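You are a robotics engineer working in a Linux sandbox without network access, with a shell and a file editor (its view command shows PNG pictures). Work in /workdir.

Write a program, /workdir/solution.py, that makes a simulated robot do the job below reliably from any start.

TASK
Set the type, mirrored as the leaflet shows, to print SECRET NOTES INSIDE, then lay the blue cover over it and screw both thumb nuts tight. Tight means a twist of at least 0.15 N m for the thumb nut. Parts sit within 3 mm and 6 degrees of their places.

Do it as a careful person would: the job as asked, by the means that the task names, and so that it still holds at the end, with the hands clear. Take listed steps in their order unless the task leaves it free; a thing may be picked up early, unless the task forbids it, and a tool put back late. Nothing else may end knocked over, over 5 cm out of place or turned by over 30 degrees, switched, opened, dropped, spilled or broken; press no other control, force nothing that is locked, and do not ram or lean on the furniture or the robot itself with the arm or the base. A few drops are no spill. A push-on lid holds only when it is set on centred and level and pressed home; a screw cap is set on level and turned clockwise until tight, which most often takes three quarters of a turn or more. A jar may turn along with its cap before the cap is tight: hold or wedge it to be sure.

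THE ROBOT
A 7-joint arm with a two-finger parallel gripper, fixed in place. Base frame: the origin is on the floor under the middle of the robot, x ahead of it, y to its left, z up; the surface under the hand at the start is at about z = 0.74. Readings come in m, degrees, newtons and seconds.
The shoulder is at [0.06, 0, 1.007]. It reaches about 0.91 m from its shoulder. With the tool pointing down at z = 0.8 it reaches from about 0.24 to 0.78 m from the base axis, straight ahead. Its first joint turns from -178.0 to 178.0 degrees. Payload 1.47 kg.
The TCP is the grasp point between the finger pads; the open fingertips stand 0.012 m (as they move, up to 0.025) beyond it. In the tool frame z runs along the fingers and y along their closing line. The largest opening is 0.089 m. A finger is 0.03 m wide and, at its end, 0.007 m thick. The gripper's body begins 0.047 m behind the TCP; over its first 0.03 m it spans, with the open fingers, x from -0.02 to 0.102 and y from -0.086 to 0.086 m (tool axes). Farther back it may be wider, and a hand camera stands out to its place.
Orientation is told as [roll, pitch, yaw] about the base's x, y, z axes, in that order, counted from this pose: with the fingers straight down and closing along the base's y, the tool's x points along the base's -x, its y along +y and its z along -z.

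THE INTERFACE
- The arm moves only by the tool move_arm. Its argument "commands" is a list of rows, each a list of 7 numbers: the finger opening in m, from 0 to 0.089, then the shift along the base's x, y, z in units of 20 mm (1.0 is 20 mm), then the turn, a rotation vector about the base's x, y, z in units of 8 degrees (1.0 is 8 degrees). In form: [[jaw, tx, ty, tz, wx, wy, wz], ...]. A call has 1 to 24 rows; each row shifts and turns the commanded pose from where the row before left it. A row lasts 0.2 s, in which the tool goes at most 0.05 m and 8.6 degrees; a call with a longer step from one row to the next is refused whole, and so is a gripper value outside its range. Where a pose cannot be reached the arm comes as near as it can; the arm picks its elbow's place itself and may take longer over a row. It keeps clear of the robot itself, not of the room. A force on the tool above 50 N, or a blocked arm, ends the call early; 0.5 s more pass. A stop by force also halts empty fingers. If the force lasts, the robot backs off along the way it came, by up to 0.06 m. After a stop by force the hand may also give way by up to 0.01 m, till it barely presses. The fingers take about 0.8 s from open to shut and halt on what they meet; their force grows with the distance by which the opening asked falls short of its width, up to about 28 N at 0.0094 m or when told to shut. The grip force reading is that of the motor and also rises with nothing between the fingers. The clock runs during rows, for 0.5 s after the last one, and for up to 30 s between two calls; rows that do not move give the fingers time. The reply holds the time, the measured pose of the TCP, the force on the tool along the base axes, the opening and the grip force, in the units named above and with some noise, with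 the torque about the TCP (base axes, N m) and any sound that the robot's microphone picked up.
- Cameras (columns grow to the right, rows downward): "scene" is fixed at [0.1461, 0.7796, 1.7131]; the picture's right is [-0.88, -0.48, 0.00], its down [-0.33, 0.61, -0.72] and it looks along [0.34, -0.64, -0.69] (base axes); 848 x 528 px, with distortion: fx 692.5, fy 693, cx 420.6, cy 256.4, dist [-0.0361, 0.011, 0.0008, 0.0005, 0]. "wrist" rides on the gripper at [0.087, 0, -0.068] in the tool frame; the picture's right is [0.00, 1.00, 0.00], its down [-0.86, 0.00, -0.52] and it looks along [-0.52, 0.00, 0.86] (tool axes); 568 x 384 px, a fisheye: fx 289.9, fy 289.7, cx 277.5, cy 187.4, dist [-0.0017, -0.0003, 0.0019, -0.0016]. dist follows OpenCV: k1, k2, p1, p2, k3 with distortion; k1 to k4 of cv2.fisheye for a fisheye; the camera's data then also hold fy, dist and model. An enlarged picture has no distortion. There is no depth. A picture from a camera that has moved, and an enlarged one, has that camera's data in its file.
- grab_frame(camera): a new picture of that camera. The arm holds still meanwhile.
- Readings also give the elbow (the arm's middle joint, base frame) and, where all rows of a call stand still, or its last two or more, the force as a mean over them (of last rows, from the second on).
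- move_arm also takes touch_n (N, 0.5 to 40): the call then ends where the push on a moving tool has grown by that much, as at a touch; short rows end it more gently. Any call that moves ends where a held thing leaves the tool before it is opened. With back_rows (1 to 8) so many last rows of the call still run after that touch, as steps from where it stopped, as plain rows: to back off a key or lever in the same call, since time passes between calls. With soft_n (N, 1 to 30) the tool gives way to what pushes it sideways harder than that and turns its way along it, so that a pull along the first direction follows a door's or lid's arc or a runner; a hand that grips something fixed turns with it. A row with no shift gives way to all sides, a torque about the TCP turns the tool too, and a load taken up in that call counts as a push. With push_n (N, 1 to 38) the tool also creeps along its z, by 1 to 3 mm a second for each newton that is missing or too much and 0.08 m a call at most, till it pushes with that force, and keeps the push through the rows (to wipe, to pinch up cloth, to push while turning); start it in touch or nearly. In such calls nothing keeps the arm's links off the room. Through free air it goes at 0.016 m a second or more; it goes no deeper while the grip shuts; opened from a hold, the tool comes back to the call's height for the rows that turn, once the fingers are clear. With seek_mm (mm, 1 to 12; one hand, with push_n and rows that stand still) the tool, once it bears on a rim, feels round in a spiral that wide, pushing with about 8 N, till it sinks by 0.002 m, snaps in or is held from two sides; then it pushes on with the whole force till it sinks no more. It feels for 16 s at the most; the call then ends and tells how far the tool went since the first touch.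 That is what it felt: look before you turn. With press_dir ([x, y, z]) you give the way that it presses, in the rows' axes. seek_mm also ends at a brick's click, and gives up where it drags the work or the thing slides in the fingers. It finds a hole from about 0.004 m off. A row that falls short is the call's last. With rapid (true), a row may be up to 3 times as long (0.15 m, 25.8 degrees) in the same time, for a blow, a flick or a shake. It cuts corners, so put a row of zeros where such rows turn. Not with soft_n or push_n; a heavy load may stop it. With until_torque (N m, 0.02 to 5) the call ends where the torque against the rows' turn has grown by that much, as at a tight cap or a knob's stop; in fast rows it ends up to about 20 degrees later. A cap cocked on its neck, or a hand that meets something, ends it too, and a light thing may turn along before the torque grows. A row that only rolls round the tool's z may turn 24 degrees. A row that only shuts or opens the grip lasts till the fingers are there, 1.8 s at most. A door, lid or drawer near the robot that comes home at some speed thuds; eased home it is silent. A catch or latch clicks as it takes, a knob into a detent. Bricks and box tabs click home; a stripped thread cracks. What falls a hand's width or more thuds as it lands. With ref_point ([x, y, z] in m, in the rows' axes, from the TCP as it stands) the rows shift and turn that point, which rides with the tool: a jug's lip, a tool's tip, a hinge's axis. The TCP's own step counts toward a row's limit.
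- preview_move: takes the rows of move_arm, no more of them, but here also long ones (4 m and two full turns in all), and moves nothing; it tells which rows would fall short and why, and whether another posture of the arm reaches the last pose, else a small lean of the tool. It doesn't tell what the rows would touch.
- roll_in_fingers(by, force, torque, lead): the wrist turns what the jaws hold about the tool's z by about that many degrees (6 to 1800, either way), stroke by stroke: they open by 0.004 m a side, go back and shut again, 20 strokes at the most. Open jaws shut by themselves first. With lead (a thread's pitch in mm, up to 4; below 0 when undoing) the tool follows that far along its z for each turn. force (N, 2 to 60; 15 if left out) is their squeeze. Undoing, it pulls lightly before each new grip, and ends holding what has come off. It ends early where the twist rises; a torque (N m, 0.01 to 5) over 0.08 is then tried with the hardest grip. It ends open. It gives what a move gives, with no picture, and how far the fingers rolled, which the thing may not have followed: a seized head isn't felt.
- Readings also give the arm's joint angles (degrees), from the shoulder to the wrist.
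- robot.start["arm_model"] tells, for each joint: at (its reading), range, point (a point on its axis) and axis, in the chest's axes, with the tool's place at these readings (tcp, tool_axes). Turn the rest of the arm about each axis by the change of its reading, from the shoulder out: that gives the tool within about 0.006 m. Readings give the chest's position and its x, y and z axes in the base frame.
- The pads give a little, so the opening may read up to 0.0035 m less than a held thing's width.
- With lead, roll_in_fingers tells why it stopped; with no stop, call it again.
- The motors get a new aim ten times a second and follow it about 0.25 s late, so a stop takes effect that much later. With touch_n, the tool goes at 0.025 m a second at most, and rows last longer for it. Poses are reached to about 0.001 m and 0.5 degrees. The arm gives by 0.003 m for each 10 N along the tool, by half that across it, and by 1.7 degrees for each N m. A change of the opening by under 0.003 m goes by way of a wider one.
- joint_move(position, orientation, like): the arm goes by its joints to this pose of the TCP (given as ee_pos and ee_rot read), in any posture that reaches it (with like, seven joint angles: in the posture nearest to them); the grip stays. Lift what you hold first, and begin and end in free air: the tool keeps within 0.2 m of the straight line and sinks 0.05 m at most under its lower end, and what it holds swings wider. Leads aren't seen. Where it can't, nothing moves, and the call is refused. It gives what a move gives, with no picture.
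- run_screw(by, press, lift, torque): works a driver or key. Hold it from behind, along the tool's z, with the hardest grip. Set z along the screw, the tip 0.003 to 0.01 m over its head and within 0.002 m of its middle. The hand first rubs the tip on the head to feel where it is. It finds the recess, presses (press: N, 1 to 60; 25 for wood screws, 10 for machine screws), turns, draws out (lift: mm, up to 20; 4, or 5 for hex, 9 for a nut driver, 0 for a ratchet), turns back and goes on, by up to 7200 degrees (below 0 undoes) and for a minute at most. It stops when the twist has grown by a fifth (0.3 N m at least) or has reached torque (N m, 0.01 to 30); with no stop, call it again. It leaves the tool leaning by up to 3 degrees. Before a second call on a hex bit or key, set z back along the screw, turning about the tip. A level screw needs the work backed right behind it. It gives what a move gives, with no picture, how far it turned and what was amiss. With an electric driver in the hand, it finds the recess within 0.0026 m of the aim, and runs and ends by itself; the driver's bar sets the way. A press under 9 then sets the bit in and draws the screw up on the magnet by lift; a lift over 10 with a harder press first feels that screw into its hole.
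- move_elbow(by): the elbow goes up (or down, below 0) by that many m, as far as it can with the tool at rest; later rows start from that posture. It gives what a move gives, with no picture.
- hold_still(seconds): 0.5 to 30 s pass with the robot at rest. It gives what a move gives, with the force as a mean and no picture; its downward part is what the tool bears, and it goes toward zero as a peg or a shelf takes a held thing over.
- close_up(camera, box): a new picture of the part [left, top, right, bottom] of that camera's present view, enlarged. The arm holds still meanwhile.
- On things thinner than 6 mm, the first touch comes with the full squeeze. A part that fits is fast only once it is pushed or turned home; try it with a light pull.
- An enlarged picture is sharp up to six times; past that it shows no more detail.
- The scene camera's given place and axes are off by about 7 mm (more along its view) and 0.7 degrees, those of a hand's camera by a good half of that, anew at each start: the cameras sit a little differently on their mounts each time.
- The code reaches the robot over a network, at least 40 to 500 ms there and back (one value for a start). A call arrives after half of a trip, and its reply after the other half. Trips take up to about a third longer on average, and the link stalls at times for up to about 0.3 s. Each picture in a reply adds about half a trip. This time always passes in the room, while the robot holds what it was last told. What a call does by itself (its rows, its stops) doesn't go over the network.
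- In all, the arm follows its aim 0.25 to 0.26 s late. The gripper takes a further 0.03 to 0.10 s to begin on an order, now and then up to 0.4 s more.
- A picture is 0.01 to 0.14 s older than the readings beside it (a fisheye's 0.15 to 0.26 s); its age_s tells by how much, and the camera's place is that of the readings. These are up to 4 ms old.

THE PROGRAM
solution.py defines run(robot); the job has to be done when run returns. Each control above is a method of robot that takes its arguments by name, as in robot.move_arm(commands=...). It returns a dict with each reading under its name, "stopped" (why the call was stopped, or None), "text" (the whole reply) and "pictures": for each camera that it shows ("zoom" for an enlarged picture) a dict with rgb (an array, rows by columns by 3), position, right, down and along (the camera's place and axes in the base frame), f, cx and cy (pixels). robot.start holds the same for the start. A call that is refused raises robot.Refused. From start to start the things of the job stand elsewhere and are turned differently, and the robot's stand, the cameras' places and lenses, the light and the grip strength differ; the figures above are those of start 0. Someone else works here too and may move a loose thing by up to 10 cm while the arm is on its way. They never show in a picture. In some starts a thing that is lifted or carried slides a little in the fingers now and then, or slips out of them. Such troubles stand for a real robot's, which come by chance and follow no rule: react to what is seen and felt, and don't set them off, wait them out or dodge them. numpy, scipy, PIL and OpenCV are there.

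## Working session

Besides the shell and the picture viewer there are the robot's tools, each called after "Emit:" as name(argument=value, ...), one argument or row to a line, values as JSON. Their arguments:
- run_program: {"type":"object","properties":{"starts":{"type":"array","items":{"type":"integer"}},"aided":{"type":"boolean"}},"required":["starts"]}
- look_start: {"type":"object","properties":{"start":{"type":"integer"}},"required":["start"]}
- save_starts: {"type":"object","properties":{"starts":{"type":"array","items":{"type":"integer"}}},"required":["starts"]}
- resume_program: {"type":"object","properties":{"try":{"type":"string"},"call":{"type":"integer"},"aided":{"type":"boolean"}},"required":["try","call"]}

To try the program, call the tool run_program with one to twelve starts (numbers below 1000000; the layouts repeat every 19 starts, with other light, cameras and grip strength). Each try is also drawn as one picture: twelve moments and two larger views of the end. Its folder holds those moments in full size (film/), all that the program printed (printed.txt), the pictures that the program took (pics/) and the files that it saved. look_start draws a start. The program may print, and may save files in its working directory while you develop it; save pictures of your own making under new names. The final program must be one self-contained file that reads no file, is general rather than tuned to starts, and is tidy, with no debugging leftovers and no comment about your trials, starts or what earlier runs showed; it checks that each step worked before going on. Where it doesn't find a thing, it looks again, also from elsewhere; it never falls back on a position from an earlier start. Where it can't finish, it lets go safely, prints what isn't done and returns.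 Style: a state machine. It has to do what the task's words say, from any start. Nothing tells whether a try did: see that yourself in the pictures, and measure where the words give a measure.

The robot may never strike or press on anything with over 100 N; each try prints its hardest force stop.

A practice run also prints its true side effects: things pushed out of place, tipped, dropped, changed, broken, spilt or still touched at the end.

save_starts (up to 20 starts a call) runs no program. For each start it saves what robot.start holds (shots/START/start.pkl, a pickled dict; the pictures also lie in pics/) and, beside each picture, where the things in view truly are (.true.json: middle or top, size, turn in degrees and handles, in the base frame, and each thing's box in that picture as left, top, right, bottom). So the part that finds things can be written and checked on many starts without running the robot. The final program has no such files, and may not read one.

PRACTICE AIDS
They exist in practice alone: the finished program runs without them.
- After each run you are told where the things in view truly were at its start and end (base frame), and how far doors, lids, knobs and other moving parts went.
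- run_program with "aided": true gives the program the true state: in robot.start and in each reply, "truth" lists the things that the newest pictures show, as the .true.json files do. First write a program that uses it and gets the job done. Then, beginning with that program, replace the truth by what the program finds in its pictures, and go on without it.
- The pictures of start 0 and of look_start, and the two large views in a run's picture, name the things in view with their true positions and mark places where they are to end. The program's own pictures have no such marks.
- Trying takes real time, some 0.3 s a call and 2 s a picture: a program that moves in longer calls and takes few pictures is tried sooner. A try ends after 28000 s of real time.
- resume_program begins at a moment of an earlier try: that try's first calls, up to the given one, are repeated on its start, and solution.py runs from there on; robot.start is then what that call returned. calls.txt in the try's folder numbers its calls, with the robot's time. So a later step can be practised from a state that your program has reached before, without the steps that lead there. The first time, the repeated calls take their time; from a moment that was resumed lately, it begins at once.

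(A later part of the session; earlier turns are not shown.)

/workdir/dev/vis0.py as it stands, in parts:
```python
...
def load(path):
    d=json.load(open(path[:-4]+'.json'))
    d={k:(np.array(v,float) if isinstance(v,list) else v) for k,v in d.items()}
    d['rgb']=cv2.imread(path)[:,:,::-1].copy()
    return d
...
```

```bash
cd /workdir; n=$(grep -n "STATE start_nut" runs/037_start51/log.txt | head -1 | cut -d: -f1); tail -n +$n runs/037_start51/log.txt | grep -v "picture off" | sed -e 's/ e \[[^]]*\]//' -e 's/ q \[[^]]*\]//' | cut -c1-300 | head -130
```

```text
STATE start_nut 1205 ('nut', [0.5747, 0.2356, 0.7408], 0)
   #474 t 799.6 [0.5223, -0.0171, 0.8363] [-0.2, -0.3, -27.0] F [-0.3, 0.6, -0.2] Tz -0.01 w 0.0263
   #475 t 802.0 [0.524, -0.0177, 0.805] [-0.2, -0.2, -27.1] F [0.1, 0.0, -1.0] Tz 0.01 w 0.0263
held nut [-0.22, 0.0, 0.0004] [-0.1965, 0.0, -27.1039] 0.6744
type 4 [0.7296, -0.8746, 0.0007] [0.06, -0.04, 0.07, 0.04, -0.01, -0.07, -0.14, 0.08]
   #477 t 803.2 [0.5238, -0.0189, 0.8015] [-0.1, -0.3, -27.1] F [-1.1, -0.1, 0.6] Tz 0.02 w 0.0263
   #478 t 804.2 [0.5222, -0.0184, 0.8019] [-0.2, -0.3, -27.6] F [-0.5, -0.4, -1.0] Tz 0.0 w 0.0263
   #479 t 805.2 [0.5202, -0.0195, 0.8027] [0.1, 0.2, -27.1] F [-0.5, 0.6, -0.7] Tz 0.01 w 0.0263
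   #480 t 806.2 [0.5208, -0.0189, 0.8025] [-0.2, -0.2, -27.6] F [0.6, -0.7, -0.7] Tz -0.01 w 0.0263
   #481 t 807.2 [0.5201, -0.0195, 0.8031] [0.3, -0.1, -27.3] F [0.2, -0.2, 0.0] Tz 0.02 w 0.0263
   #482 t 808.2 [0.5202, -0.0194, 0.8032] [0.3, -0.1, -27.3] F [0.1, 0.5, -0.9] Tz 0.0 w 0.0263
aim error [-0.6325, -0.1641, 0.3043]
   #483 t 810.6 [0.5201, -0.0191, 0.7963] [0.3, 0.0, -27.2] F [-0.6, 2.2, 1.0] Tz 0.01 w 0.0263 stopped in row 9: the force on the tool changed by as much as was asked; the commanded pose now lies on the row's line, as far along as the tool got
nut touches [-0.7325, 0.1359, -6.5957]
STATE thread_nut 1236 ('nut', [0.5747, 0.2356, 0.7408], 0)
   #484 t 812.0 [0.5202, -0.0191, 0.7962] [0.3, 0.0, -27.1] F [-4.3, 2.3, 7.2] Tz 0.01 w 0.0263
nut sunk 0.0283
   #485 t 817.4 [0.5203, -0.0192, 0.7951] [0.0, 0.0, 146.6] F [-3.1, 2.0, 5.8] Tz -0.02 w 0.026
   #486 t 821.2 [0.5203, -0.0192, 0.7947] [0.1, -0.1, 22.5] F [-4.0, 3.2, 5.4] Tz 0.02 w 0.026
   #487 t 822.6 [0.5203, -0.0192, 0.7947] [0.1, -0.1, 22.5] F [0.2, 1.5, -2.8] Tz 0.03 w 0.026
pull 2.68 0.0 0.0268
   #488 t 823.4 [0.5203, -0.0192, 0.7947] [0.2, -0.1, 22.5] F [-2.1, 2.4, 0.3] Tz 0.0 w 0.026
STATE turn_nut 1290 ('nut', [0.5747, 0.2356, 0.7408], 0)
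   #489 t 824.4 [0.521, -0.0202, 0.7938] [0.1, -0.1, 22.5] F [0.1, -0.2, -0.3] Tz 0.02 w 0.0359
   #490 t 827.8 [0.5207, -0.019, 0.7948] [0.2, -0.4, -27.5] F [0.2, 0.0, 0.5] Tz -0.04 w 0.0359
   #491 t 829.0 [0.5199, -0.018, 0.7914] [0.2, -0.3, -27.7] F [0.2, -0.3, -0.2] Tz 0.01 w 0.0359
type 3 [0.172, -0.2455, -0.2568] [0.06, -0.03, 0.02, -0.07, -0.08, 0.1]
   #493 t 830.3 [0.5197, -0.0194, 0.7917] [-0.3, -0.1, -27.2] F [-0.1, 0.5, 0.5] Tz -0.01 w 0.0359
   #494 t 831.3 [0.5199, -0.0195, 0.7918] [0.0, 0.3, -27.2] F [-0.1, -0.8, 0.3] Tz -0.04 w 0.0359
   #495 t 832.3 [0.5199, -0.0181, 0.7906] [0.4, 0.1, -27.8] F [0.4, 0.1, -0.3] Tz 0.03 w 0.0359
   #496 t 833.3 [0.5197, -0.0186, 0.7905] [0.3, 0.1, -27.8] F [-0.5, -1.3, 0.2] Tz -0.03 w 0.0266
   #497 t 834.0 [0.5197, -0.0186, 0.7905] [0.3, 0.1, -27.8] F [-3.7, -0.7, 4.6] Tz 0.0 w 0.0266
   #498 t 837.2 [0.5198, -0.0193, 0.7891] [0.2, 0.0, 22.3] F [-2.0, -2.0, 3.1] Tz 0.02 w 0.0265
stroke True 24.6983 0.0483
STATE turn_nut 1321 ('nut', [0.5747, 0.2356, 0.7408], 0)
   #499 t 838.7 [0.5198, -0.0192, 0.7891] [0.2, 0.0, 22.2] F [-0.7, 0.7, 0.1] Tz -0.02 w 0.0357
   #500 t 841.9 [0.5198, -0.0188, 0.7885] [0.1, 0.1, -27.0] F [-0.1, 0.1, 0.2] Tz 0.0 w 0.0357
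   #501 t 843.1 [0.5204, -0.019, 0.7893] [0.1, 0.0, -27.0] F [0.6, 0.0, -0.4] Tz 0.02 w 0.0357
type 3 [0.1846, -0.0634, -0.0021] [0.07, -0.03, 0.02, -0.08, -0.09, 0.12]
   #503 t 844.4 [0.519, -0.0192, 0.7906] [0.1, 0.0, -27.5] F [0.8, 0.3, 0.8] Tz 0.0 w 0.0357
   #504 t 845.4 [0.5207, -0.0197, 0.7904] [0.1, 0.0, -27.5] F [-0.3, 0.2, 0.0] Tz -0.04 w 0.0357
   #505 t 846.3 [0.5201, -0.0199, 0.7908] [0.1, 0.0, -27.5] F [0.6, 0.0, 0.2] Tz 0.0 w 0.0357
   #506 t 847.5 [0.5204, -0.0193, 0.7912] [0.2, 0.0, -27.4] F [0.8, 1.5, 0.0] Tz 0.0 w 0.0268
   #507 t 848.3 [0.5204, -0.0192, 0.7912] [0.2, 0.0, -27.5] F [2.0, 1.4, 2.0] Tz 0.0 w 0.0268
   #508 t 851.5 [0.5204, -0.0189, 0.79] [0.0, -0.4, 22.7] F [1.4, 3.4, 2.5] Tz 0.04 w 0.0268
stroke True 25.0482 0.0493
STATE turn_nut 1358 ('nut', [0.5747, 0.2356, 0.7408], 0)
   #509 t 852.7 [0.5192, -0.019, 0.789] [-0.1, 0.1, 23.1] F [-0.5, -0.8, -0.3] Tz 0.0 w 0.0364
   #510 t 855.9 [0.5203, -0.0194, 0.789] [0.1, -0.4, -27.5] F [-0.7, 0.5, 0.3] Tz -0.02 w 0.0364
   #511 t 857.1 [0.5202, -0.019, 0.7908] [0.1, -0.4, -27.5] F [0.2, 0.3, -0.6] Tz 0.07 w 0.0364
type 3 [0.2852, 0.0135, -0.0179] [0.1, -0.03, 0.0, -0.09, -0.11, 0.13]
   #513 t 858.5 [0.5204, -0.0192, 0.7907] [0.0, 0.1, -27.5] F [0.5, -0.7, 0.3] Tz -0.01 w 0.0364
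   #514 t 859.5 [0.5204, -0.0197, 0.7919] [0.0, 0.1, -27.5] F [0.5, -0.4, 0.2] Tz 0.01 w 0.0364
   #515 t 860.5 [0.5188, -0.019, 0.7919] [0.0, 0.1, -27.5] F [0.9, 0.0, 1.0] Tz -0.02 w 0.0364
   #516 t 861.5 [0.519, -0.0189, 0.7909] [0.1, 0.1, -27.5] F [0.6, 3.0, 0.1] Tz -0.02 w 0.0265
   #517 t 862.2 [0.5192, -0.0191, 0.7909] [0.2, 0.1, -27.4] F [0.0, 2.5, 3.7] Tz 0.04 w 0.0265
   #518 t 865.4 [0.5196, -0.0196, 0.7896] [0.4, 0.1, 22.2] F [-1.8, 2.9, 2.3] Tz 0.05 w 0.0265
stroke True 24.6399 0.0488
STATE turn_nut 1392 ('nut', [0.5747, 0.2356, 0.7408], 0)
   #519 t 866.4 [0.52, -0.0204, 0.7883] [0.4, 0.1, 22.2] F [0.0, -0.4, 0.3] Tz 0.0 w 0.0353
   #520 t 869.6 [0.52, -0.0198, 0.7884] [-0.2, 0.1, -26.9] F [0.1, 0.3, -0.1] Tz -0.02 w 0.0353
   #521 t 870.8 [0.5185, -0.0194, 0.7908] [-0.2, 0.2, -27.3] F [-0.2, 0.8, 0.3] Tz 0.01 w 0.0353
type 3 [0.071, 0.0005, -0.0592] [0.11, -0.02, -0.0, -0.09, -0.1, 0.13]
   #523 t 872.1 [0.52, -0.02, 0.7907] [-0.1, -0.2, -27.2] F [-0.4, -0.1, 0.5] Tz 0.0 w 0.0353
   #524 t 873.1 [0.5197, -0.0205, 0.7913] [-0.1, -0.2, -27.7] F [0.0, -0.8, -0.4] Tz 0.03 w 0.0353
   #525 t 874.1 [0.5197, -0.0205, 0.7913] [-0.1, -0.2, -27.7] F [0.4, 0.1, 0.2] Tz 0.01 w 0.0353
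   #526 t 875.3 [0.5202, -0.0193, 0.7914] [0.3, 0.0, -27.3] F [1.2, 2.2, -0.8] Tz 0.05 w 0.0268
   #527 t 876.1 [0.5202, -0.0193, 0.7914] [0.2, -0.1, -27.3] F [-1.8, 1.2, 8.1] Tz -0.02 w 0.0268
   #528 t 879.3 [0.5201, -0.0192, 0.7894] [0.0, -0.6, 22.8] F [0.7, 3.8, 1.1] Tz 0.01 w 0.0261
stroke True 25.1893 0.0486
STATE turn_nut 1421 ('nut', [0.5747, 0.2356, 0.7408], 0)
   #529 t 880.3 [0.5187, -0.0194, 0.7883] [-0.1, -0.2, 22.7] F [0.0, -0.5, 0.1] Tz 0.0 w 0.0359
   #530 t 883.5 [0.5194, -0.018, 0.7878] [0.3, -0.3, -27.1] F [-0.7, -0.7, 0.1] Tz -0.01 w 0.0359
   #531 t 884.7 [0.5197, -0.0195, 0.7909] [0.3, -0.4, -27.3] F [-0.5, 0.7, 0.4] Tz 0.0 w 0.0359
type 3 [0.0501, -0.4328, -0.1152] [0.1, -0.03, 0.0, -0.09, -0.1, 0.12]
   #533 t 885.9 [0.5197, -0.0195, 0.7908] [-0.1, -0.1, -27.4] F [-0.1, 0.4, -0.2] Tz 0.03 w 0.0359
   #534 t 886.9 [0.5198, -0.0194, 0.792] [-0.1, -0.1, -27.4] F [0.3, 0.4, -0.3] Tz -0.02 w 0.0359
   #535 t 887.9 [0.5194, -0.0196, 0.7905] [-0.1, -0.1, -27.4] F [0.0, -0.2, -0.4] Tz -0.04 w 0.0359
   #536 t 889.1 [0.5197, -0.0196, 0.7907] [0.2, 0.3, -27.3] F [1.2, 0.4, 0.7] Tz 0.01 w 0.027
   #537 t 889.9 [0.5198, -0.0196, 0.7907] [0.2, 0.3, -27.3] F [-1.5, -0.1, 5.9] Tz -0.02 w 0.027
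   #538 t 893.1 [0.5193, -0.0199, 0.789] [0.5, -0.1, 22.4] F [0.4, 3.6, 2.4] Tz 0.02 w 0.026
stroke True 24.8822 0.0483
STATE turn_nut 1455 ('nut', [0.5747, 0.2356, 0.7408], 0)
   #539 t 894.5 [0.519, -0.02, 0.7888] [0.5, -0.1, 22.2] F [-0.4, 0.4, 0.4] Tz -0.04 w 0.0356
   #540 t 897.8 [0.519, -0.0212, 0.7894] [0.1, 0.8, -26.9] F [-0.4, -0.3, 0.0] Tz 0.01 w 0.0356
   #541 t 899.0 [0.5195, -0.0201, 0.7906] [-0.2, 0.3, -26.9] F [0.0, -0.3, 0.0] Tz 0.02 w 0.0356
type 3 [0.0816, 0.1676, 0.0013] [0.12, -0.02, -0.01, -0.1, -0.11, 0.14]
   #543 t 900.3 [0.5196, -0.02, 0.7907] [-0.2, 0.3, -27.4] F [0.1, -0.1, -0.3] Tz 0.01 w 0.0356
   #544 t 901.3 [0.5195, -0.0201, 0.7907] [0.2, 0.0, -27.4] F [-0.1, -0.7, -0.3] Tz -0.01 w 0.0356
   #545 t 902.3 [0.5198, -0.0196, 0.7908] [0.2, 0.0, -27.4] F [0.1, 0.9, 1.2] Tz -0.02 w 0.0267
   #546 t 903.0 [0.5198, -0.0196, 0.7908] [0.2, 0.0, -27.4] F [-2.3, 0.9, 4.7] Tz -0.01 w 0.0267
   #547 t 906.3 [0.5187, -0.0197, 0.789] [-0.3, -0.5, 22.6] F [4.1, 1.0, 0.3] Tz 0.01 w 0.0265
stroke True 25.0527 0.0482
STATE turn_nut 1492 ('nut', [0.5747, 0.2356, 0.7408], 0)
   #548 t 907.3 [0.5186, -0.0198, 0.7889] [-0.4, 0.0, 23.0] F [-0.1, -0.7, 0.1] Tz 0.01 w 0.0359
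   #549 t 910.5 [0.5188, -0.0195, 0.7879] [-0.2, -0.7, -27.3] F [0.0, -0.1, -0.7] Tz -0.01 w 0.0355
   #550 t 911.7 [0.5189, -0.0197, 0.7901] [0.1, -0.2, -27.5] F [-0.5, 1.0, 0.0] Tz 0.04 w 0.0355
type 3 [0.1595, -0.4032, -0.1831] [0.16, -0.03, -0.02, -0.11, -0.12, 0.16]
   #552 t 913.0 [0.5191, -0.0203, 0.7913] [0.1, -0.2, -27.5] F [-1.0, 0.5, -0.3] Tz -0.03 w 0.0355
   #553 t 914.0 [0.5185, -0.0208, 0.7902] [-0.4, 0.0, -27.5] F [0.5, 0.3, -0.7] Tz -0.02 w 0.0355
   #554 t 915.0 [0.5192, -0.0202, 0.7904] [0.1, 0.1, -27.5] F [-0.6, 0.0, 0.1] Tz 0.0 w 0.0355
   #555 t 916.0 [0.5194, -0.0198, 0.7905] [0.2, 0.1, -27.5] F [1.8, 1.3, -0.3] Tz 0.05 w 0.0265
   #556 t 916.8 [0.5195, -0.0198, 0.7905] [0.1, 0.2, -27.5] F [-3.6, 2.5, 6.3] Tz -0.02 w 0.0265
   #557 t 918.0 [0.5193, -0.0208, 0.7887] [-0.3, 0.2, -75.2] F [2.1, -1.3, -0.4] Tz 0.0 w 0.0263 stopped in row 4: the torque grew by the amount asked; the commanded pose is now the measured one
stroke False 287.3907 0.048
STATE tighten_nut 1511 ('nut', [0.5747, 0.2356, 0.7408], 0)
   #558 t 919.0 [0.5193, -0.0209, 0.7887] [-0.3, 0.2, -75.2] F [0.4, -0.1, -0.5] Tz 0.0 w 0.0354
   #559 t 920.0 [0.5188, -0.0204, 0.7889] [-0.4, 0.3, -112.9] F [0.0, 0.5, 0.3] Tz 0.02 w 0.0354
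   #560 t 921.2 [0.519, -0.0193, 0.7911] [0.0, -0.1, -112.7] F [0.2, 0.9, 0.4] Tz -0.02 w 0.0354
type 5 [-0.1016, 0.4686, 0.0276] [0.22, -0.08, 0.31, -0.01, -0.1, 0.09, -0.06, 0.13, -0.36, -0.12]
   #562 t 922.6 [0.5181, -0.0198, 0.7897] [0.0, -0.1, -112.7] F [-0.1, 0.6, 0.2] Tz -0.03 w 0.0354
   #563 t 923.6 [0.5194, -0.0201, 0.7911] [0.0, -0.1, -112.2] F [0.0, -0.1, 0.3] Tz 0.02 w 0.0354
   #564 t 924.6 [0.5186, -0.0192, 0.792] [0.0, -0.1, -112.7] F [0.4, 0.6, 0.2] Tz -0.01 w 0.0354
   #565 t 933.8 [0.5187, -0.0195, 0.7914] [-0.2, 0.0, 127.6] F [-0.5, 0.0, 0.1] Tz -0.02 w 0.0413 fingers rolled: 120.0 strokes: 2
stud 1.0 473
stud ends [-2.0675, 0.7962, 3.0105] 1.0524
tight False -0.0001 120.0
STATE turn_nut 1543 ('nut', [0.5747, 0.2356, 0.7408], 0)
   #567 t 935.0 [0.5188, -0.0197, 0.7914] [-0.2, 0.0, 127.6] F [0.4, 0.8, 0.3] Tz -0.01 w 0.036
   #568 t 937.4 [0.5176, -0.0203, 0.791] [0.2, -0.2, -27.5] F [-0.1, -0.2, 1.2] Tz -0.03 w 0.036
   #569 t 938.6 [0.5183, -0.0212, 0.7902] [0.2, -0.2, -27.8] F [0.2, 0.8, 0.4] Tz -0.02 w 0.036
type 3 [0.3595, -0.4371, -0.1867] [0.05, -0.01, -0.0, -0.07, -0.05, 0.08]
   #571 t 939.9 [0.5178, -0.0202, 0.7902] [0.0, 0.2, -27.4] F [0.9, -0.3, 0.8] Tz -0.02 w 0.036
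   #572 t 940.9 [0.5179, -0.0202, 0.7901] [0.1, 0.2, -27.4] F [0.2, -0.3, -0.4] Tz 0.02 w 0.036
   #573 t 942.1 [0.5181, -0.0199, 0.7902] [0.1, 0.2, -27.4] F [0.0, 0.4, 0.3] Tz 0.04 w 0.0266
   #574 t 942.9 [0.5181, -0.0199, 0.7902] [0.1, 0.3, -27.4] F [-1.3, 3.0, 4.3] Tz 0.03 w 0.0266
   #575 t 944.0 [0.5195, -0.0211, 0.7886] [0.2, -0.1, -54.0] F [1.9, -1.7, 0.4] Tz -0.06 w 0.0266 stopped in row 3: the torque grew by the amount asked; the commanded pose is now the measured one
stroke False 308.6316 0.0478
STATE tighten_nut 1560 ('nut', [0.5747, 0.2356, 0.7408], 0)
   #576 t 945.0 [0.519, -0.0202, 0.7885] [0.2, -0.1, -54.0] F [-0.5, -0.5, 0.0] Tz -0.02 w 0.036
```

```bash
cd /workdir && n=$(grep -n "STATE tighten_nut" runs/037_start51/log.txt | head -1 | cut -d: -f1); tail -n +$n runs/037_start51/log.txt | grep "STATE\|stroke\|tight\|stud\|^type" | sed -e 's/ e \[[^]]*\]//' -e 's/ q \[[^]]*\]//' | cut -c1-330; ls runs/037_start51/pics | tail -30; echo; for r in runs/036_* runs/037_*; do echo $r $(grep "^tight" $r/log.txt | awk '{print $2, $4}' | tr '\n' '|'); done
```

```text
STATE tighten_nut 1511 ('nut', [0.5747, 0.2356, 0.7408], 0)
type 5 [-0.1016, 0.4686, 0.0276] [0.22, -0.08, 0.31, -0.01, -0.1, 0.09, -0.06, 0.13, -0.36, -0.12]
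   #565 t 933.8 [0.5187, -0.0195, 0.7914] [-0.2, 0.0, 127.6] F [-0.5, 0.0, 0.1] Tz -0.02 w 0.0413 fingers rolled: 120.0 strokes: 2
stud 1.0 473
stud ends [-2.0675, 0.7962, 3.0105] 1.0524
tight False -0.0001 120.0
STATE turn_nut 1543 ('nut', [0.5747, 0.2356, 0.7408], 0)
type 3 [0.3595, -0.4371, -0.1867] [0.05, -0.01, -0.0, -0.07, -0.05, 0.08]
stroke False 308.6316 0.0478
STATE tighten_nut 1560 ('nut', [0.5747, 0.2356, 0.7408], 0)
type 5 [0.1188, 0.5052, 0.1466] [0.13, -0.04, 0.25, -0.02, -0.08, 0.08, -0.04, 0.09, -0.26, -0.11]
   #582 t 958.1 [0.5191, -0.0203, 0.7902] [0.0, -0.1, 127.5] F [-0.5, 0.5, 0.0] Tz 0.02 w 0.0413 fingers rolled: 120.0 strokes: 2
stud 0.9744 498
stud ends [-1.6326, 1.3354, 3.6845] 1.0203
tight False 0.0004 120.0
STATE turn_nut 1588 ('nut', [0.5747, 0.2356, 0.7408], 0)
type 3 [-0.016, -0.764, -0.243] [0.17, -0.01, -0.05, -0.12, -0.09, 0.13]
stroke False 280.9256 0.0481
STATE tighten_nut 1606 ('nut', [0.5747, 0.2356, 0.7408], 0)
type 5 [-0.36, 0.5861, 0.1142] [0.21, -0.07, 0.3, -0.02, -0.1, 0.09, -0.05, 0.12, -0.35, -0.11]
   #598 t 981.7 [0.5184, -0.0203, 0.7901] [0.0, -0.3, 127.6] F [-0.4, 0.0, 0.1] Tz 0.0 w 0.0414 fingers rolled: 120.0 strokes: 2
stud 1.0 474
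stud ends [-2.0486, 0.8001, 3.0256] 1.0265
tight False -0.0 120.0
STATE turn_nut 1631 ('nut', [0.5747, 0.2356, 0.7408], 0)
type 3 [0.369, -0.5397, -0.2128] [0.08, -0.03, 0.01, -0.06, -0.1, 0.1]
stroke False 313.532 0.049
STATE tighten_nut 1650 ('nut', [0.5747, 0.2356, 0.7408], 0)
type 5 [-0.1417, 0.7097, 0.1632] [0.21, -0.09, 0.28, -0.0, -0.1, 0.09, -0.05, 0.14, -0.37, -0.12]
   #617 t 1007.8 [0.5189, -0.0209, 0.7907] [-0.4, -0.2, 127.4] F [-0.2, 0.4, 0.3] Tz 0.01 w 0.0408 fingers rolled: 120.0 strokes: 2
stud 1.0 471
stud ends [-2.0353, 0.8271, 3.0398] 1.0294
tight False -0.0 120.0
STATE turn_nut 1680 ('nut', [0.5747, 0.2356, 0.7408], 0)
type 3 [0.1796, -0.7761, -0.2404] [0.06, -0.03, 0.02, -0.06, -0.09, 0.1]
stroke False 254.6988 0.0477
STATE tighten_nut 1698 ('nut', [0.5747, 0.2356, 0.7408], 0)
type 5 [-0.3008, 0.3771, 0.1363] [0.22, -0.08, 0.26, -0.0, -0.13, 0.09, -0.04, 0.12, -0.35, -0.12]
   #635 t 1033.6 [0.5178, -0.0198, 0.7907] [-0.1, -0.2, 127.4] F [-0.3, 0.4, 0.0] Tz -0.05 w 0.041 fingers rolled: 120.0 strokes: 2
stud 1.0 489
stud ends [-1.6631, 1.2679, 3.6608] 1.0311
tight False 0.0003 120.0
STATE turn_nut 1729 ('nut', [0.5747, 0.2356, 0.7408], 0)
type 3 [0.3651, -0.7739, -0.2462] [0.13, -0.02, -0.02, -0.11, -0.09, 0.14]
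stroke False 309.8202 0.0496
STATE tighten_nut 1747 ('nut', [0.5747, 0.2356, 0.7408], 0)
type 5 [-0.4289, 0.825, 0.1678] [0.23, -0.11, 0.29, 0.01, -0.17, 0.09, -0.03, 0.14, -0.42, -0.13]
   #653 t 1066.2 [0.5186, -0.0208, 0.7908] [-0.2, 0.1, 128.5] F [-0.2, -0.6, -0.2] Tz -0.01 w 0.0407 fingers rolled: 120.0 strokes: 3
stud 1.0 489
stud ends [-1.6287, 1.2703, 3.6753] 1.0306
tight False 0.0004 120.0
STATE turn_nut 1789 ('nut', [0.5747, 0.2356, 0.7408], 0)
type 3 [0.5324, -0.4221, -0.2444] [0.01, -0.01, 0.02, -0.1, -0.03, 0.12]
stroke False 311.9122 0.0495
STATE tighten_nut 1806 ('nut', [0.5747, 0.2356, 0.7408], 0)
  File "solution.py", line 2135, in tighten_nut
    torque = TORQUES[self.attempt("tighten a nut", len(TORQUES))]
<run_path>.Stuck: could not tighten a nut
630_zoom.json
630_zoom.png
634_zoom.json
634_zoom.png
638_zoom.json
638_zoom.png
647_zoom.json
647_zoom.png
650_zoom.json
650_zoom.png
655_zoom.json
655_zoom.png
665_zoom.json
665_zoom.png
670_zoom.json
670_zoom.png
674_zoom.json
674_zoom.png
684_zoom.json
684_zoom.png
688_zoom.json
688_zoom.png
693_zoom.json
693_zoom.png
703_zoom.json
703_zoom.png
707_zoom.json
707_zoom.png
711_zoom.json
711_zoom.png

runs/036_start38 False 120.0|True 12.0|False 120.0|True 11.0|
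runs/036_start39 False 120.0|True 1.0|False 120.0|True 22.0|
runs/036_start40 False 120.0|True 11.0|False 120.0|True 2.0|
runs/036_start41 False 120.0|True 2.0|False 120.0|True 17.0|
runs/036_start42 False 120.0|True 1.0|False 120.0|True 22.0|
runs/036_start43 False 120.0|True 21.0|False 120.0|True 1.0|
runs/036_start44 False 120.0|True 11.0|False 120.0|True 38.0|
runs/036_start45 False 120.0|True 17.0|False 120.0|False 120.0|False 120.0|True 17.0|
runs/036_start46 False 120.0|True 2.0|False 120.0|True 11.0|
runs/036_start47 False 120.0|True 2.0|False 120.0|False 120.0|True 2.0|
runs/036_start48 False 120.0|True 17.0|False 120.0|True 48.0|
runs/036_start49 False 120.0|False 120.0|True 11.0|False 120.0|True 2.0|
runs/037_start45 False 120.0|False 120.0|False 120.0|True 22.0|False 120.0|True 21.0|
runs/037_start50 False 120.0|True 2.0|False 120.0|True 22.0|
runs/037_start51 False 120.0|False 120.0|False 120.0|False 120.0|False 120.0|False 120.0|
runs/037_start52 False 120.0|True 2.0|False 120.0|True 11.0|
runs/037_start53 False 120.0|False 120.0|True 17.0|False 120.0|False 120.0|True 11.0|
runs/037_start54 False 120.0|True 1.0|False 120.0|True 11.0|
runs/037_start55 False 120.0|True 1.0|False 120.0|True 11.0|
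runs/037_start56 False 120.0|True 17.0|False 120.0|True 21.0|
```

```bash
cd /workdir && ls runs/037_start51 | head -20; grep -n "roll_in_fingers" runs/037_start51/calls.txt | cut -c1-260; grep -n "roll_in_fingers" runs/037_start50/calls.txt | cut -c1-300; cat runs/037_start51/printed.txt; for r in runs/036_* runs/037_*; do echo $r $(grep -h -o "finger_force[^,]*" $r/calls.txt | head -1); done | head -3; ls dev
```

```text
calls.txt
film
film.png
log.txt
pics
printed.txt
solution.py
565:565 933.8 s roll_in_fingers
582:582 958.1 s roll_in_fingers
598:598 981.7 s roll_in_fingers
617:617 1007.8 s roll_in_fingers
635:635 1033.6 s roll_in_fingers
653:653 1066.2 s roll_in_fingers
581:581 1008.5 s roll_in_fingers
600:600 1038.4 s roll_in_fingers
702:702 1206.0 s roll_in_fingers
716:716 1233.0 s roll_in_fingers
Stopped: could not tighten a nut. Not done: tightening 2 of the thumb nuts.
runs/036_start38
runs/036_start39
runs/036_start40
build.sh
e1.py
e2.py
e3.py
ed.py
ends.py
explib.py
final.py
final_out.py
fix0.npy
fix0g.npy
fold.py
glyphs.npz
ins.sh
lg.sh
m.png
m1.png
m2.png
m3.png
miss.py
mont.py
names.json
notype.py
o.txt
o2.txt
off.py
p50.py
p51.py
p52.py
pairs.py
prof.npy
q.py
rep.sh
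resume.py
scenes_a.png
scenes_b.png
scenes_c.png
shim.py
src_v1
src_v2
src_v3
src_v4
src_v5
st.py
t1.py
t10.py
t11.py
t12.py
t13.py
t14.py
t15.py
t16.py
t17.py
t18.py
t19.py
t2.py
t20.py
t21.py
t22.py
t23.py
t24.py
t3.py
t30.py
t31.py
t32.py
t33.py
t34.py
t4.py
t40.py
t41.py
t42.py
t5.py
t50.py
t51.py
t52.py
t53.py
t54.py
t55.py
t56.py
t57.py
t58.py
t59.py
t6.py
t60.py
t61.py
t62.py
t63.py
t64.py
t65.py
t66.py
t67.py
t68.py
t69.py
t7.py
t70.py
t8.py
t80.py
t81.py
t82.py
t9.py
tidy1.py
vis0.py
x.py
x1.py
x10.py
x11.py
x12.py
x2.py
x3.py
x4.py
x5.py
x6.py
x7.py
x8.py
x9.py
```

View /workdir/runs/037_start51/film.png

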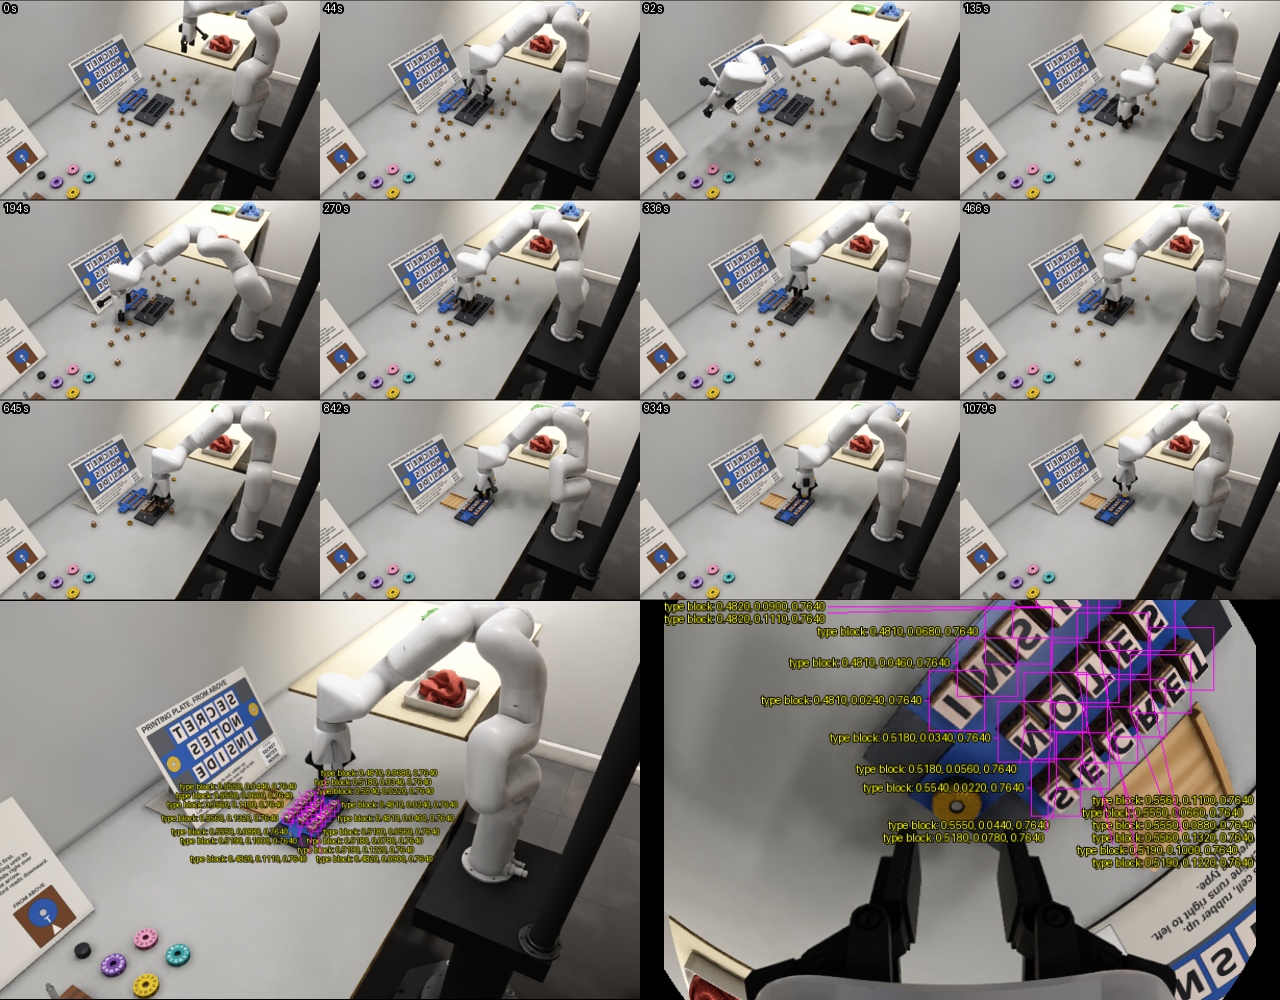

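```bash
cd /workdir && cat dev/notype.py; cat dev/x12.py | head -40; grep -l "N m" runs/*/printed.txt | head; grep -rh "finger_force\|grip force" runs/037_start51/log.txt | head -3; python3 - <<'EOF'
import pickle,glob
for f in sorted(glob.glob('/workdir/shots/*/start.pkl'))[:1]:
    s=pickle.load(open(f,'rb')); print(s.keys()); print(s['text'])
EOF
```

```text
# dev: skip the type, then measure the nuts' torque curves
def _notype():
    Job.next_cell=lambda self:None
    def check_type(self):
        self.world.type={i:None for i in range(17)}; return self.choose
    Job.check_type=check_type
    Job.read_type=lambda self,view:None
    Job.track_type=lambda self,view:not self.world.covered
    Job.missing=lambda self:Counter(["nut"]*(2-len(self.world.tight))+["cover"]*(not self.world.covered))-Counter(t.kind for t in self.world.things)
    orig=Job.finish
    def finish(self):
        arm,w=self.arm,self.world
        def sweep(name,step,count):
            out=[]
            for k in range(count):
                arm.send([(np.zeros(3),step*arm.aim[:3,2])]+[STILL]*2); T=[arm.reply['ft_torque'][2]]
                for _ in range(4): T.append(arm.robot.hold_still(seconds=0.5)['ft_torque'][2])
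                out.append(f"{twist_of(arm.pose)-250:.0f}:{np.mean(T):.2f}")
            log("UNDO",name,' '.join(out))
        for side,tight in ((1,[]),(-1,[1])):
            w.tight=tight; arm.jaw=NUT_OPENING
            self.travel(self.nut_hand(NUT_GRIP+0.03,250)); self.straddle(250); arm.grip(0.0)
            if side<0: sweep('on',-2.0,8)
            sweep('back',3.0,22); sweep('again',-3.0,28)
            arm.grip(NUT_OPENING); self.rise()
        w.tight=[1,-1]
        return orig(self)
    Job.finish=finish
_notype()

# dev: walk through the rare nut branches
def _rare():
    done = set()
    def once(key):
        new = key not in done; done.add(key); return new
    def wrap_state(name, hook):
        orig = getattr(Job, name)
        def state(self):
            return hook(self) or orig(self)
        state.__name__ = name; setattr(Job, name, state)
    def thread_nut(self):
        arm = self.arm
        if not self.world.tight and once('miss'):
            log("SCATTER miss"); arm.send([upward(0.008), STILL]); arm.send([(np.array([0.0025, 0.002, 0]), np.zeros(3)), STILL]); arm.lower(0.012, 5.0, 0.001)
        elif not self.world.tight and once('n1'):
            log("SCATTER nut loose on stud"); arm.grip(0.036); return self.dropped
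    def turn_nut(self):
        if self.world.tight and once('n2'):
            log("SCATTER nut threaded"); self.arm.grip(0.036); return self.dropped
    for f in (thread_nut, turn_nut): wrap_state(f.__name__, f)
_rare()
runs/007_start0/printed.txt
dict_keys(['stopped', 'text', 'time', 'ee_pos', 'ee_rot', 'contact_force', 'ft_torque', 'width', 'finger_force', 'joint angles', 'elbow', 'chest position', 'chest axes', 'pictures', 'arm_model'])
time: 0.0
ee_pos: [0.375, -0.3768, 1.0348]
ee_rot: [0.0, 0.0, 0.0]
contact_force: [0.1, 0.2, -0.5]
ft_torque: [-0.02, 0.0, 0.0]
width: 0.0888
finger_force: 0.1
joint angles: [-50.0, 2.3, -0.1, 103.0, 0.0, 74.6, 129.9]
elbow: [0.099, -0.0491, 1.2984]
chest position: [-0.0, 0.0, 1.0068]
chest axes: [[1.0, 0.0, 0.0], [0.0, 1.0, 0.0], [0.0, 0.0, 1.0]]
```

```bash
cd /workdir && grep -h "UNDO" runs/*/log.txt | cut -c1-420 | tail -12; grep -l UNDO runs/*/log.txt; cat > solution.py <<'EOF'
def run(robot):
    r = robot.move_arm(commands=[[0.0,0,0,0,0,0,0]]*8)
    f=[r['finger_force']]+[robot.hold_still(seconds=0.5)['finger_force'] for _ in range(3)]
    print(f, r['width'])
EOF
```

```text
UNDO 1 [(np.float64(0.7), -0.12), (np.float64(1.6), -0.11), (np.float64(2.6), -0.18), (np.float64(3.8), -0.13), (np.float64(4.7), -0.04), (np.float64(5.6), -0.14), (np.float64(6.7), -0.07), (np.float64(7.6), -0.1), (np.float64(8.8), -0.05), (np.float64(9.7), -0.12), (np.float64(10.6), -0.1), (np.float64(11.7), -0.09), (np.float64(12.7), -0.09), (np.float64(13.6), -0.01)]
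UNDO -1 [(np.float64(0.4), -0.08), (np.float64(1.3), -0.17), (np.float64(2.6), -0.19), (np.float64(3.5), -0.09), (np.float64(4.4), -0.23), (np.float64(5.5), -0.23), (np.float64(6.3), -0.18), (np.float64(7.4), -0.16), (np.float64(8.4), -0.14), (np.float64(9.4), -0.12), (np.float64(10.5), -0.14), (np.float64(11.4), -0.13), (np.float64(12.4), -0.09), (np.float64(13.6), -0.09)]
UNDO back 3:0.01 6:0.06 9:0.05 11:-0.06 14:-0.16 17:-0.12 20:-0.10 24:-0.04 27:-0.00 30:-0.02 33:0.00 36:0.00 39:-0.01 42:-0.02 45:0.00 48:-0.01 51:-0.01 54:-0.02 57:-0.01 60:-0.01 63:0.00 66:-0.01
UNDO again 63:0.01 60:0.02 57:-0.01 54:-0.00 51:0.02 48:-0.01 45:0.01 42:0.01 39:-0.02 36:0.01 33:0.01 30:-0.02 27:0.04 24:0.06 21:0.07 18:0.09 15:0.12 12:0.15 9:0.20 6:0.14 3:0.12 0:0.06 -3:0.08 -6:0.08 -9:0.04 -12:0.01 -15:-0.07 -18:0.04
UNDO on -2:0.07 -4:0.09 -6:0.04 -8:0.04 -10:0.03 -12:0.02 -14:-0.03 -16:-0.07
UNDO back -13:-0.11 -10:-0.09 -7:-0.03 -4:-0.04 -1:-0.04 2:-0.01 5:0.01 8:-0.01 11:-0.02 14:0.01 17:-0.02 20:-0.03 23:0.00 26:0.01 29:0.00 32:-0.02 35:-0.02 38:-0.02 41:-0.02 44:-0.01 47:-0.04 50:-0.01
UNDO again 47:-0.03 44:-0.01 41:0.00 38:0.00 35:0.02 32:-0.01 29:0.01 26:-0.02 23:0.00 20:-0.01 17:0.01 14:-0.01 11:-0.01 8:-0.00 5:-0.01 2:0.02 -1:0.02 -4:0.06 -7:0.05 -10:0.07 -13:0.08 -16:0.09 -19:0.11 -21:0.11 -24:0.20 -27:0.15 -31:0.08 -34:0.06
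UNDO back 3:-0.05 5:-0.05 9:0.03 12:0.07 15:0.08 18:-0.05 21:-0.14 24:-0.14 27:-0.08 30:-0.06 33:-0.05 36:-0.06 39:-0.03 42:-0.02 45:-0.00 48:-0.01 51:0.00 54:0.02 57:-0.00 60:0.01 63:0.00 66:-0.01
UNDO again 63:-0.04 60:0.01 57:-0.01 54:0.00 51:-0.03 48:-0.01 45:0.00 42:0.02 39:0.01 36:0.03 33:0.05 30:0.07 28:0.07 24:0.12 22:0.10 19:0.13 16:0.15 13:0.09 10:0.10 6:0.07 3:0.03 0:0.02 -2:0.02 -6:-0.09 -9:-0.03 -12:0.08 -14:0.14 -18:0.08
UNDO on -2:0.11 -4:0.12 -6:0.09 -8:0.09 -10:0.05 -12:0.02 -14:-0.01 -16:-0.01
UNDO back -13:-0.04 -10:-0.04 -7:-0.03 -4:0.02 -1:0.02 2:0.09 5:-0.04 8:-0.08 11:-0.10 14:-0.05 17:-0.05 20:-0.04 23:-0.03 26:-0.03 29:-0.01 32:-0.01 35:-0.01 38:-0.01 41:0.01 44:-0.02 47:-0.01 50:-0.01
UNDO again 47:0.00 44:-0.00 41:0.02 38:-0.02 35:0.01 32:0.00 29:0.02 26:0.00 23:0.01 20:0.04 17:0.04 14:0.04 11:0.08 9:0.11 6:0.16 3:0.13 -0:0.17 -3:0.10 -6:0.05 -10:0.05 -13:0.02 -16:-0.03 -19:-0.02 -22:-0.05 -25:0.05 -27:0.07 -30:0.13 -33:0.09
runs/024_start12/log.txt
runs/024_start13/log.txt
runs/024_start14/log.txt
runs/025_start13/log.txt
runs/025_start14/log.txt
```

Emit:
run_program(
  starts=[0,45,51,53,48],
)

```text
start 0: the program ran to its end; ended at 7 s after 4 calls; force stops 0; side effects: none; picture: runs/038_start0/film.png
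truly, at the start (base frame, m): type block middle [0.598, -0.277, 0.756], turned 78.0 degrees; type block middle [0.784, -0.298, 0.756], turned -27.0 degrees; type block middle [0.314, 0.116, 0.756], turned 59.0 degrees; type block middle [0.737, -0.199, 0.756], turned 88.0 degrees; type block middle [0.561, -0.201, 0.756], turned -162.0 degrees; type block middle [0.53, 0.168, 0.756], turned -27.0 degrees; type block middle [0.59, -0.415, 0.756], turned 105.0 degrees; type block middle [0.634, -0.183, 0.756], turned 121.0 degrees; type block middle [0.651, 0.155, 0.756], turned -9.0 degrees; type block middle [0.681, 0.26, 0.756], turned -79.0 degrees; type block middle [0.517, -0.286, 0.756], turned -123.0 degrees; type block middle [0.596, 0.161, 0.756], turned 16.0 degrees; type block middle [0.631, -0.325, 0.756], turned 61.0 degrees; type block middle [0.596, 0.338, 0.756], turned -25.0 degrees; type block middle [0.418, -0.056, 0.756], turned -143.0 degrees; type block middle [0.479, 0.176, 0.756], turned -101.0 degrees
truly, at the end (base frame, m): type block middle [0.598, -0.277, 0.756], turned 78.0 degrees; type block middle [0.784, -0.298, 0.756], turned -27.0 degrees; type block middle [0.314, 0.116, 0.756], turned 59.0 degrees; type block middle [0.737, -0.199, 0.756], turned 88.0 degrees; type block middle [0.561, -0.201, 0.756], turned -162.0 degrees; type block middle [0.53, 0.168, 0.756], turned -27.0 degrees; type block middle [0.59, -0.415, 0.756], turned 105.0 degrees; type block middle [0.634, -0.183, 0.756], turned 121.0 degrees; type block middle [0.651, 0.155, 0.756], turned -9.0 degrees; type block middle [0.681, 0.26, 0.756], turned -79.0 degrees; type block middle [0.517, -0.286, 0.756], turned -123.0 degrees; type block middle [0.596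, 0.161, 0.756], turned 16.0 degrees; type block middle [0.631, -0.325, 0.756], turned 61.0 degrees; type block middle [0.596, 0.338, 0.756], turned -25.0 degrees; type block middle [0.418, -0.056, 0.756], turned -143.0 degrees; type block middle [0.479, 0.176, 0.756], turned -101.0 degrees
[22.7, 22.6, 22.4, 22.3] 0.0002

start 45: the program ran to its end; ended at 7 s after 4 calls; force stops 0; side effects: none; picture: runs/038_start45/film.png
truly, at the start (base frame, m): type block middle [0.739, -0.204, 0.756], turned -78.0 degrees; type block middle [0.406, 0.028, 0.756], turned 26.0 degrees; type block middle [0.524, 0.236, 0.756], turned 99.0 degrees; type block middle [0.675, -0.269, 0.756], turned 147.0 degrees; type block middle [0.756, -0.1, 0.756], turned -15.0 degrees; type block middle [0.631, 0.389, 0.756], turned -14.0 degrees; type block middle [0.475, 0.151, 0.756], turned -21.0 degrees; type block middle [0.788, -0.159, 0.756], turned -160.0 degrees; type block middle [0.629, 0.316, 0.756], turned -162.0 degrees; type block middle [0.58, 0.266, 0.756], turned -20.0 degrees; type block middle [0.45, 0.083, 0.756], turned -19.0 degrees; type block middle [0.577, 0.475, 0.756], turned 60.0 degrees; type block middle [0.504, -0.164, 0.756], turned -5.0 degrees; type block middle [0.444, 0.244, 0.756], turned -8.0 degrees; type block middle [0.523, 0.474, 0.756], turned -23.0 degrees; type block middle [0.629, 0.231, 0.756], turned -98.0 degrees
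truly, at the end (base frame, m): type block middle [0.739, -0.204, 0.756], turned -78.0 degrees; type block middle [0.406, 0.028, 0.756], turned 26.0 degrees; type block middle [0.524, 0.236, 0.756], turned 99.0 degrees; type block middle [0.675, -0.269, 0.756], turned 147.0 degrees; type block middle [0.756, -0.1, 0.756], turned -15.0 degrees; type block middle [0.631, 0.389, 0.756], turned -14.0 degrees; type block middle [0.475, 0.151, 0.756], turned -21.0 degrees; type block middle [0.788, -0.159, 0.756], turned -160.0 degrees; type block middle [0.629, 0.316, 0.756], turned -162.0 degrees; type block middle [0.58, 0.266, 0.756], turned -20.0 degrees; type block middle [0.45, 0.083, 0.756], turned -19.0 degrees; type block middle [0.577, 0.475, 0.756], turned 60.0 degrees; type block middle [0.504, -0.164, 0.756], turned -5.0 degrees; type block middle [0.444, 0.244, 0.756], turned -8.0 degrees; type block middle [0.523, 0.474, 0.756], turned -23.0 degrees; type block middle [0.629, 0.231, 0.756], turned -98.0 degrees
[15.6, 16.3, 15.5, 15.9] 0.0001

start 51: the program ran to its end; ended at 6 s after 4 calls; force stops 0; side effects: none; picture: runs/038_start51/film.png
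truly, at the start (base frame, m): type block middle [0.396, 0.161, 0.756], turned 170.0 degrees; type block middle [0.359, -0.07, 0.756], turned 135.0 degrees; type block middle [0.621, 0.234, 0.756], turned -142.0 degrees; type block middle [0.431, -0.144, 0.756], turned -174.0 degrees; type block middle [0.381, 0.034, 0.756], turned -155.0 degrees; type block middle [0.524, 0.327, 0.756], turned 87.0 degrees; type block middle [0.428, -0.268, 0.756], turned 110.0 degrees; type block middle [0.617, -0.122, 0.756], turned 82.0 degrees; type block middle [0.566, 0.396, 0.756], turned 83.0 degrees; type block middle [0.68, -0.161, 0.756], turned 4.0 degrees; type block middle [0.411, -0.091, 0.756], turned -74.0 degrees; type block middle [0.473, 0.27, 0.756], turned -21.0 degrees; type block middle [0.65, -0.256, 0.756], turned -128.0 degrees; type block middle [0.595, 0.31, 0.756], turned 172.0 degrees; type block middle [0.474, 0.465, 0.756], turned 170.0 degrees; type block middle [0.43, 0.058, 0.756], turned -175.0 degrees
truly, at the end (base frame, m): type block middle [0.396, 0.161, 0.756], turned 170.0 degrees; type block middle [0.359, -0.07, 0.756], turned 135.0 degrees; type block middle [0.621, 0.234, 0.756], turned -142.0 degrees; type block middle [0.431, -0.144, 0.756], turned -174.0 degrees; type block middle [0.381, 0.034, 0.756], turned -155.0 degrees; type block middle [0.524, 0.327, 0.756], turned 87.0 degrees; type block middle [0.428, -0.268, 0.756], turned 110.0 degrees; type block middle [0.617, -0.122, 0.756], turned 82.0 degrees; type block middle [0.566, 0.396, 0.756], turned 83.0 degrees; type block middle [0.68, -0.161, 0.756], turned 4.0 degrees; type block middle [0.411, -0.091, 0.756], turned -74.0 degrees; type block middle [0.473,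 0.27, 0.756], turned -21.0 degrees; type block middle [0.65, -0.256, 0.756], turned -128.0 degrees; type block middle [0.595, 0.31, 0.756], turned 172.0 degrees; type block middle [0.474, 0.465, 0.756], turned 170.0 degrees; type block middle [0.43, 0.058, 0.756], turned -175.0 degrees
[17.2, 17.2, 17.1, 16.8] 0.0

start 53: the program ran to its end; ended at 7 s after 4 calls; force stops 0; side effects: none; picture: runs/038_start53/film.png
truly, at the start (base frame, m): type block middle [0.568, 0.051, 0.756], turned -82.0 degrees; type block middle [0.392, -0.008, 0.756], turned -119.0 degrees; type block middle [0.557, 0.6, 0.756], turned 120.0 degrees; type block middle [0.421, -0.059, 0.756], turned 23.0 degrees; type block middle [0.697, 0.107, 0.756], turned -85.0 degrees; type block middle [0.62, 0.461, 0.756], turned 161.0 degrees; type block middle [0.365, 0.254, 0.756], turned -113.0 degrees; type block middle [0.572, 0.109, 0.756], turned 55.0 degrees; type block middle [0.383, 0.55, 0.756], turned -52.0 degrees; type block middle [0.519, 0.447, 0.756], turned -5.0 degrees; type block middle [0.468, 0.084, 0.756], turned -99.0 degrees; type block middle [0.757, 0.411, 0.756], turned -156.0 degrees; type block middle [0.714, 0.029, 0.756], turned -170.0 degrees; type block middle [0.571, 0.437, 0.756], turned 96.0 degrees; type block middle [0.412, 0.301, 0.756], turned 43.0 degrees; type block middle [0.729, 0.48, 0.756], turned 58.0 degrees
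truly, at the end (base frame, m): type block middle [0.568, 0.051, 0.756], turned -82.0 degrees; type block middle [0.392, -0.008, 0.756], turned -119.0 degrees; type block middle [0.557, 0.6, 0.756], turned 120.0 degrees; type block middle [0.421, -0.059, 0.756], turned 23.0 degrees; type block middle [0.697, 0.107, 0.756], turned -85.0 degrees; type block middle [0.62, 0.461, 0.756], turned 161.0 degrees; type block middle [0.365, 0.254, 0.756], turned -113.0 degrees; type block middle [0.572, 0.109, 0.756], turned 55.0 degrees; type block middle [0.383, 0.55, 0.756], turned -52.0 degrees; type block middle [0.519, 0.447, 0.756], turned -5.0 degrees; type block middle [0.468, 0.084, 0.756], turned -99.0 degrees; type block middle [0.757, 0.411, 0.756], turned -156.0 degrees; type block middle [0.714, 0.029, 0.756], turned -170.0 degrees; type block middle [0.571, 0.437, 0.756], turned 96.0 degrees; type block middle [0.412, 0.301, 0.756], turned 43.0 degrees; type block middle [0.729, 0.48, 0.756], turned 58.0 degrees
[17.5, 18.2, 17.4, 17.7] 0.0

start 48: the program ran to its end; ended at 7 s after 4 calls; force stops 0; side effects: none; picture: runs/038_start48/film.png
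truly, at the start (base frame, m): type block middle [0.452, -0.295, 0.756], turned -61.0 degrees; type block middle [0.414, 0.019, 0.756], turned -153.0 degrees; type block middle [0.585, 0.243, 0.756], turned -127.0 degrees; type block middle [0.577, -0.07, 0.756], turned -175.0 degrees; type block middle [0.499, -0.121, 0.756], turned 11.0 degrees; type block middle [0.582, 0.375, 0.756], turned 44.0 degrees; type block middle [0.672, -0.254, 0.756], turned 140.0 degrees; type block middle [0.431, 0.082, 0.756], turned -51.0 degrees; type block middle [0.365, 0.248, 0.756], turned -172.0 degrees; type block middle [0.621, 0.444, 0.756], turned 75.0 degrees; type block middle [0.498, -0.203, 0.756], turned 85.0 degrees; type block middle [0.522, 0.228, 0.756], turned 53.0 degrees; type block middle [0.427, 0.185, 0.756], turned -34.0 degrees; type block middle [0.721, 0.378, 0.756], turned 131.0 degrees; type block middle [0.439, 0.337, 0.756], turned -140.0 degrees; type block middle [0.39, 0.45, 0.756], turned 119.0 degrees
truly, at the end (base frame, m): type block middle [0.452, -0.295, 0.756], turned -61.0 degrees; type block middle [0.414, 0.019, 0.756], turned -153.0 degrees; type block middle [0.585, 0.243, 0.756], turned -127.0 degrees; type block middle [0.577, -0.07, 0.756], turned -175.0 degrees; type block middle [0.499, -0.121, 0.756], turned 11.0 degrees; type block middle [0.582, 0.375, 0.756], turned 44.0 degrees; type block middle [0.672, -0.254, 0.756], turned 140.0 degrees; type block middle [0.431, 0.082, 0.756], turned -51.0 degrees; type block middle [0.365, 0.248, 0.756], turned -172.0 degrees; type block middle [0.621, 0.444, 0.756], turned 75.0 degrees; type block middle [0.498, -0.203, 0.756], turned 85.0 degrees; type block middle [0.522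, 0.228, 0.756], turned 53.0 degrees; type block middle [0.427, 0.185, 0.756], turned -34.0 degrees; type block middle [0.721, 0.378, 0.756], turned 131.0 degrees; type block middle [0.439, 0.337, 0.756], turned -140.0 degrees; type block middle [0.39, 0.45, 0.756], turned 119.0 degrees
[22.2, 21.9, 21.4, 21.8] 0.0004
```

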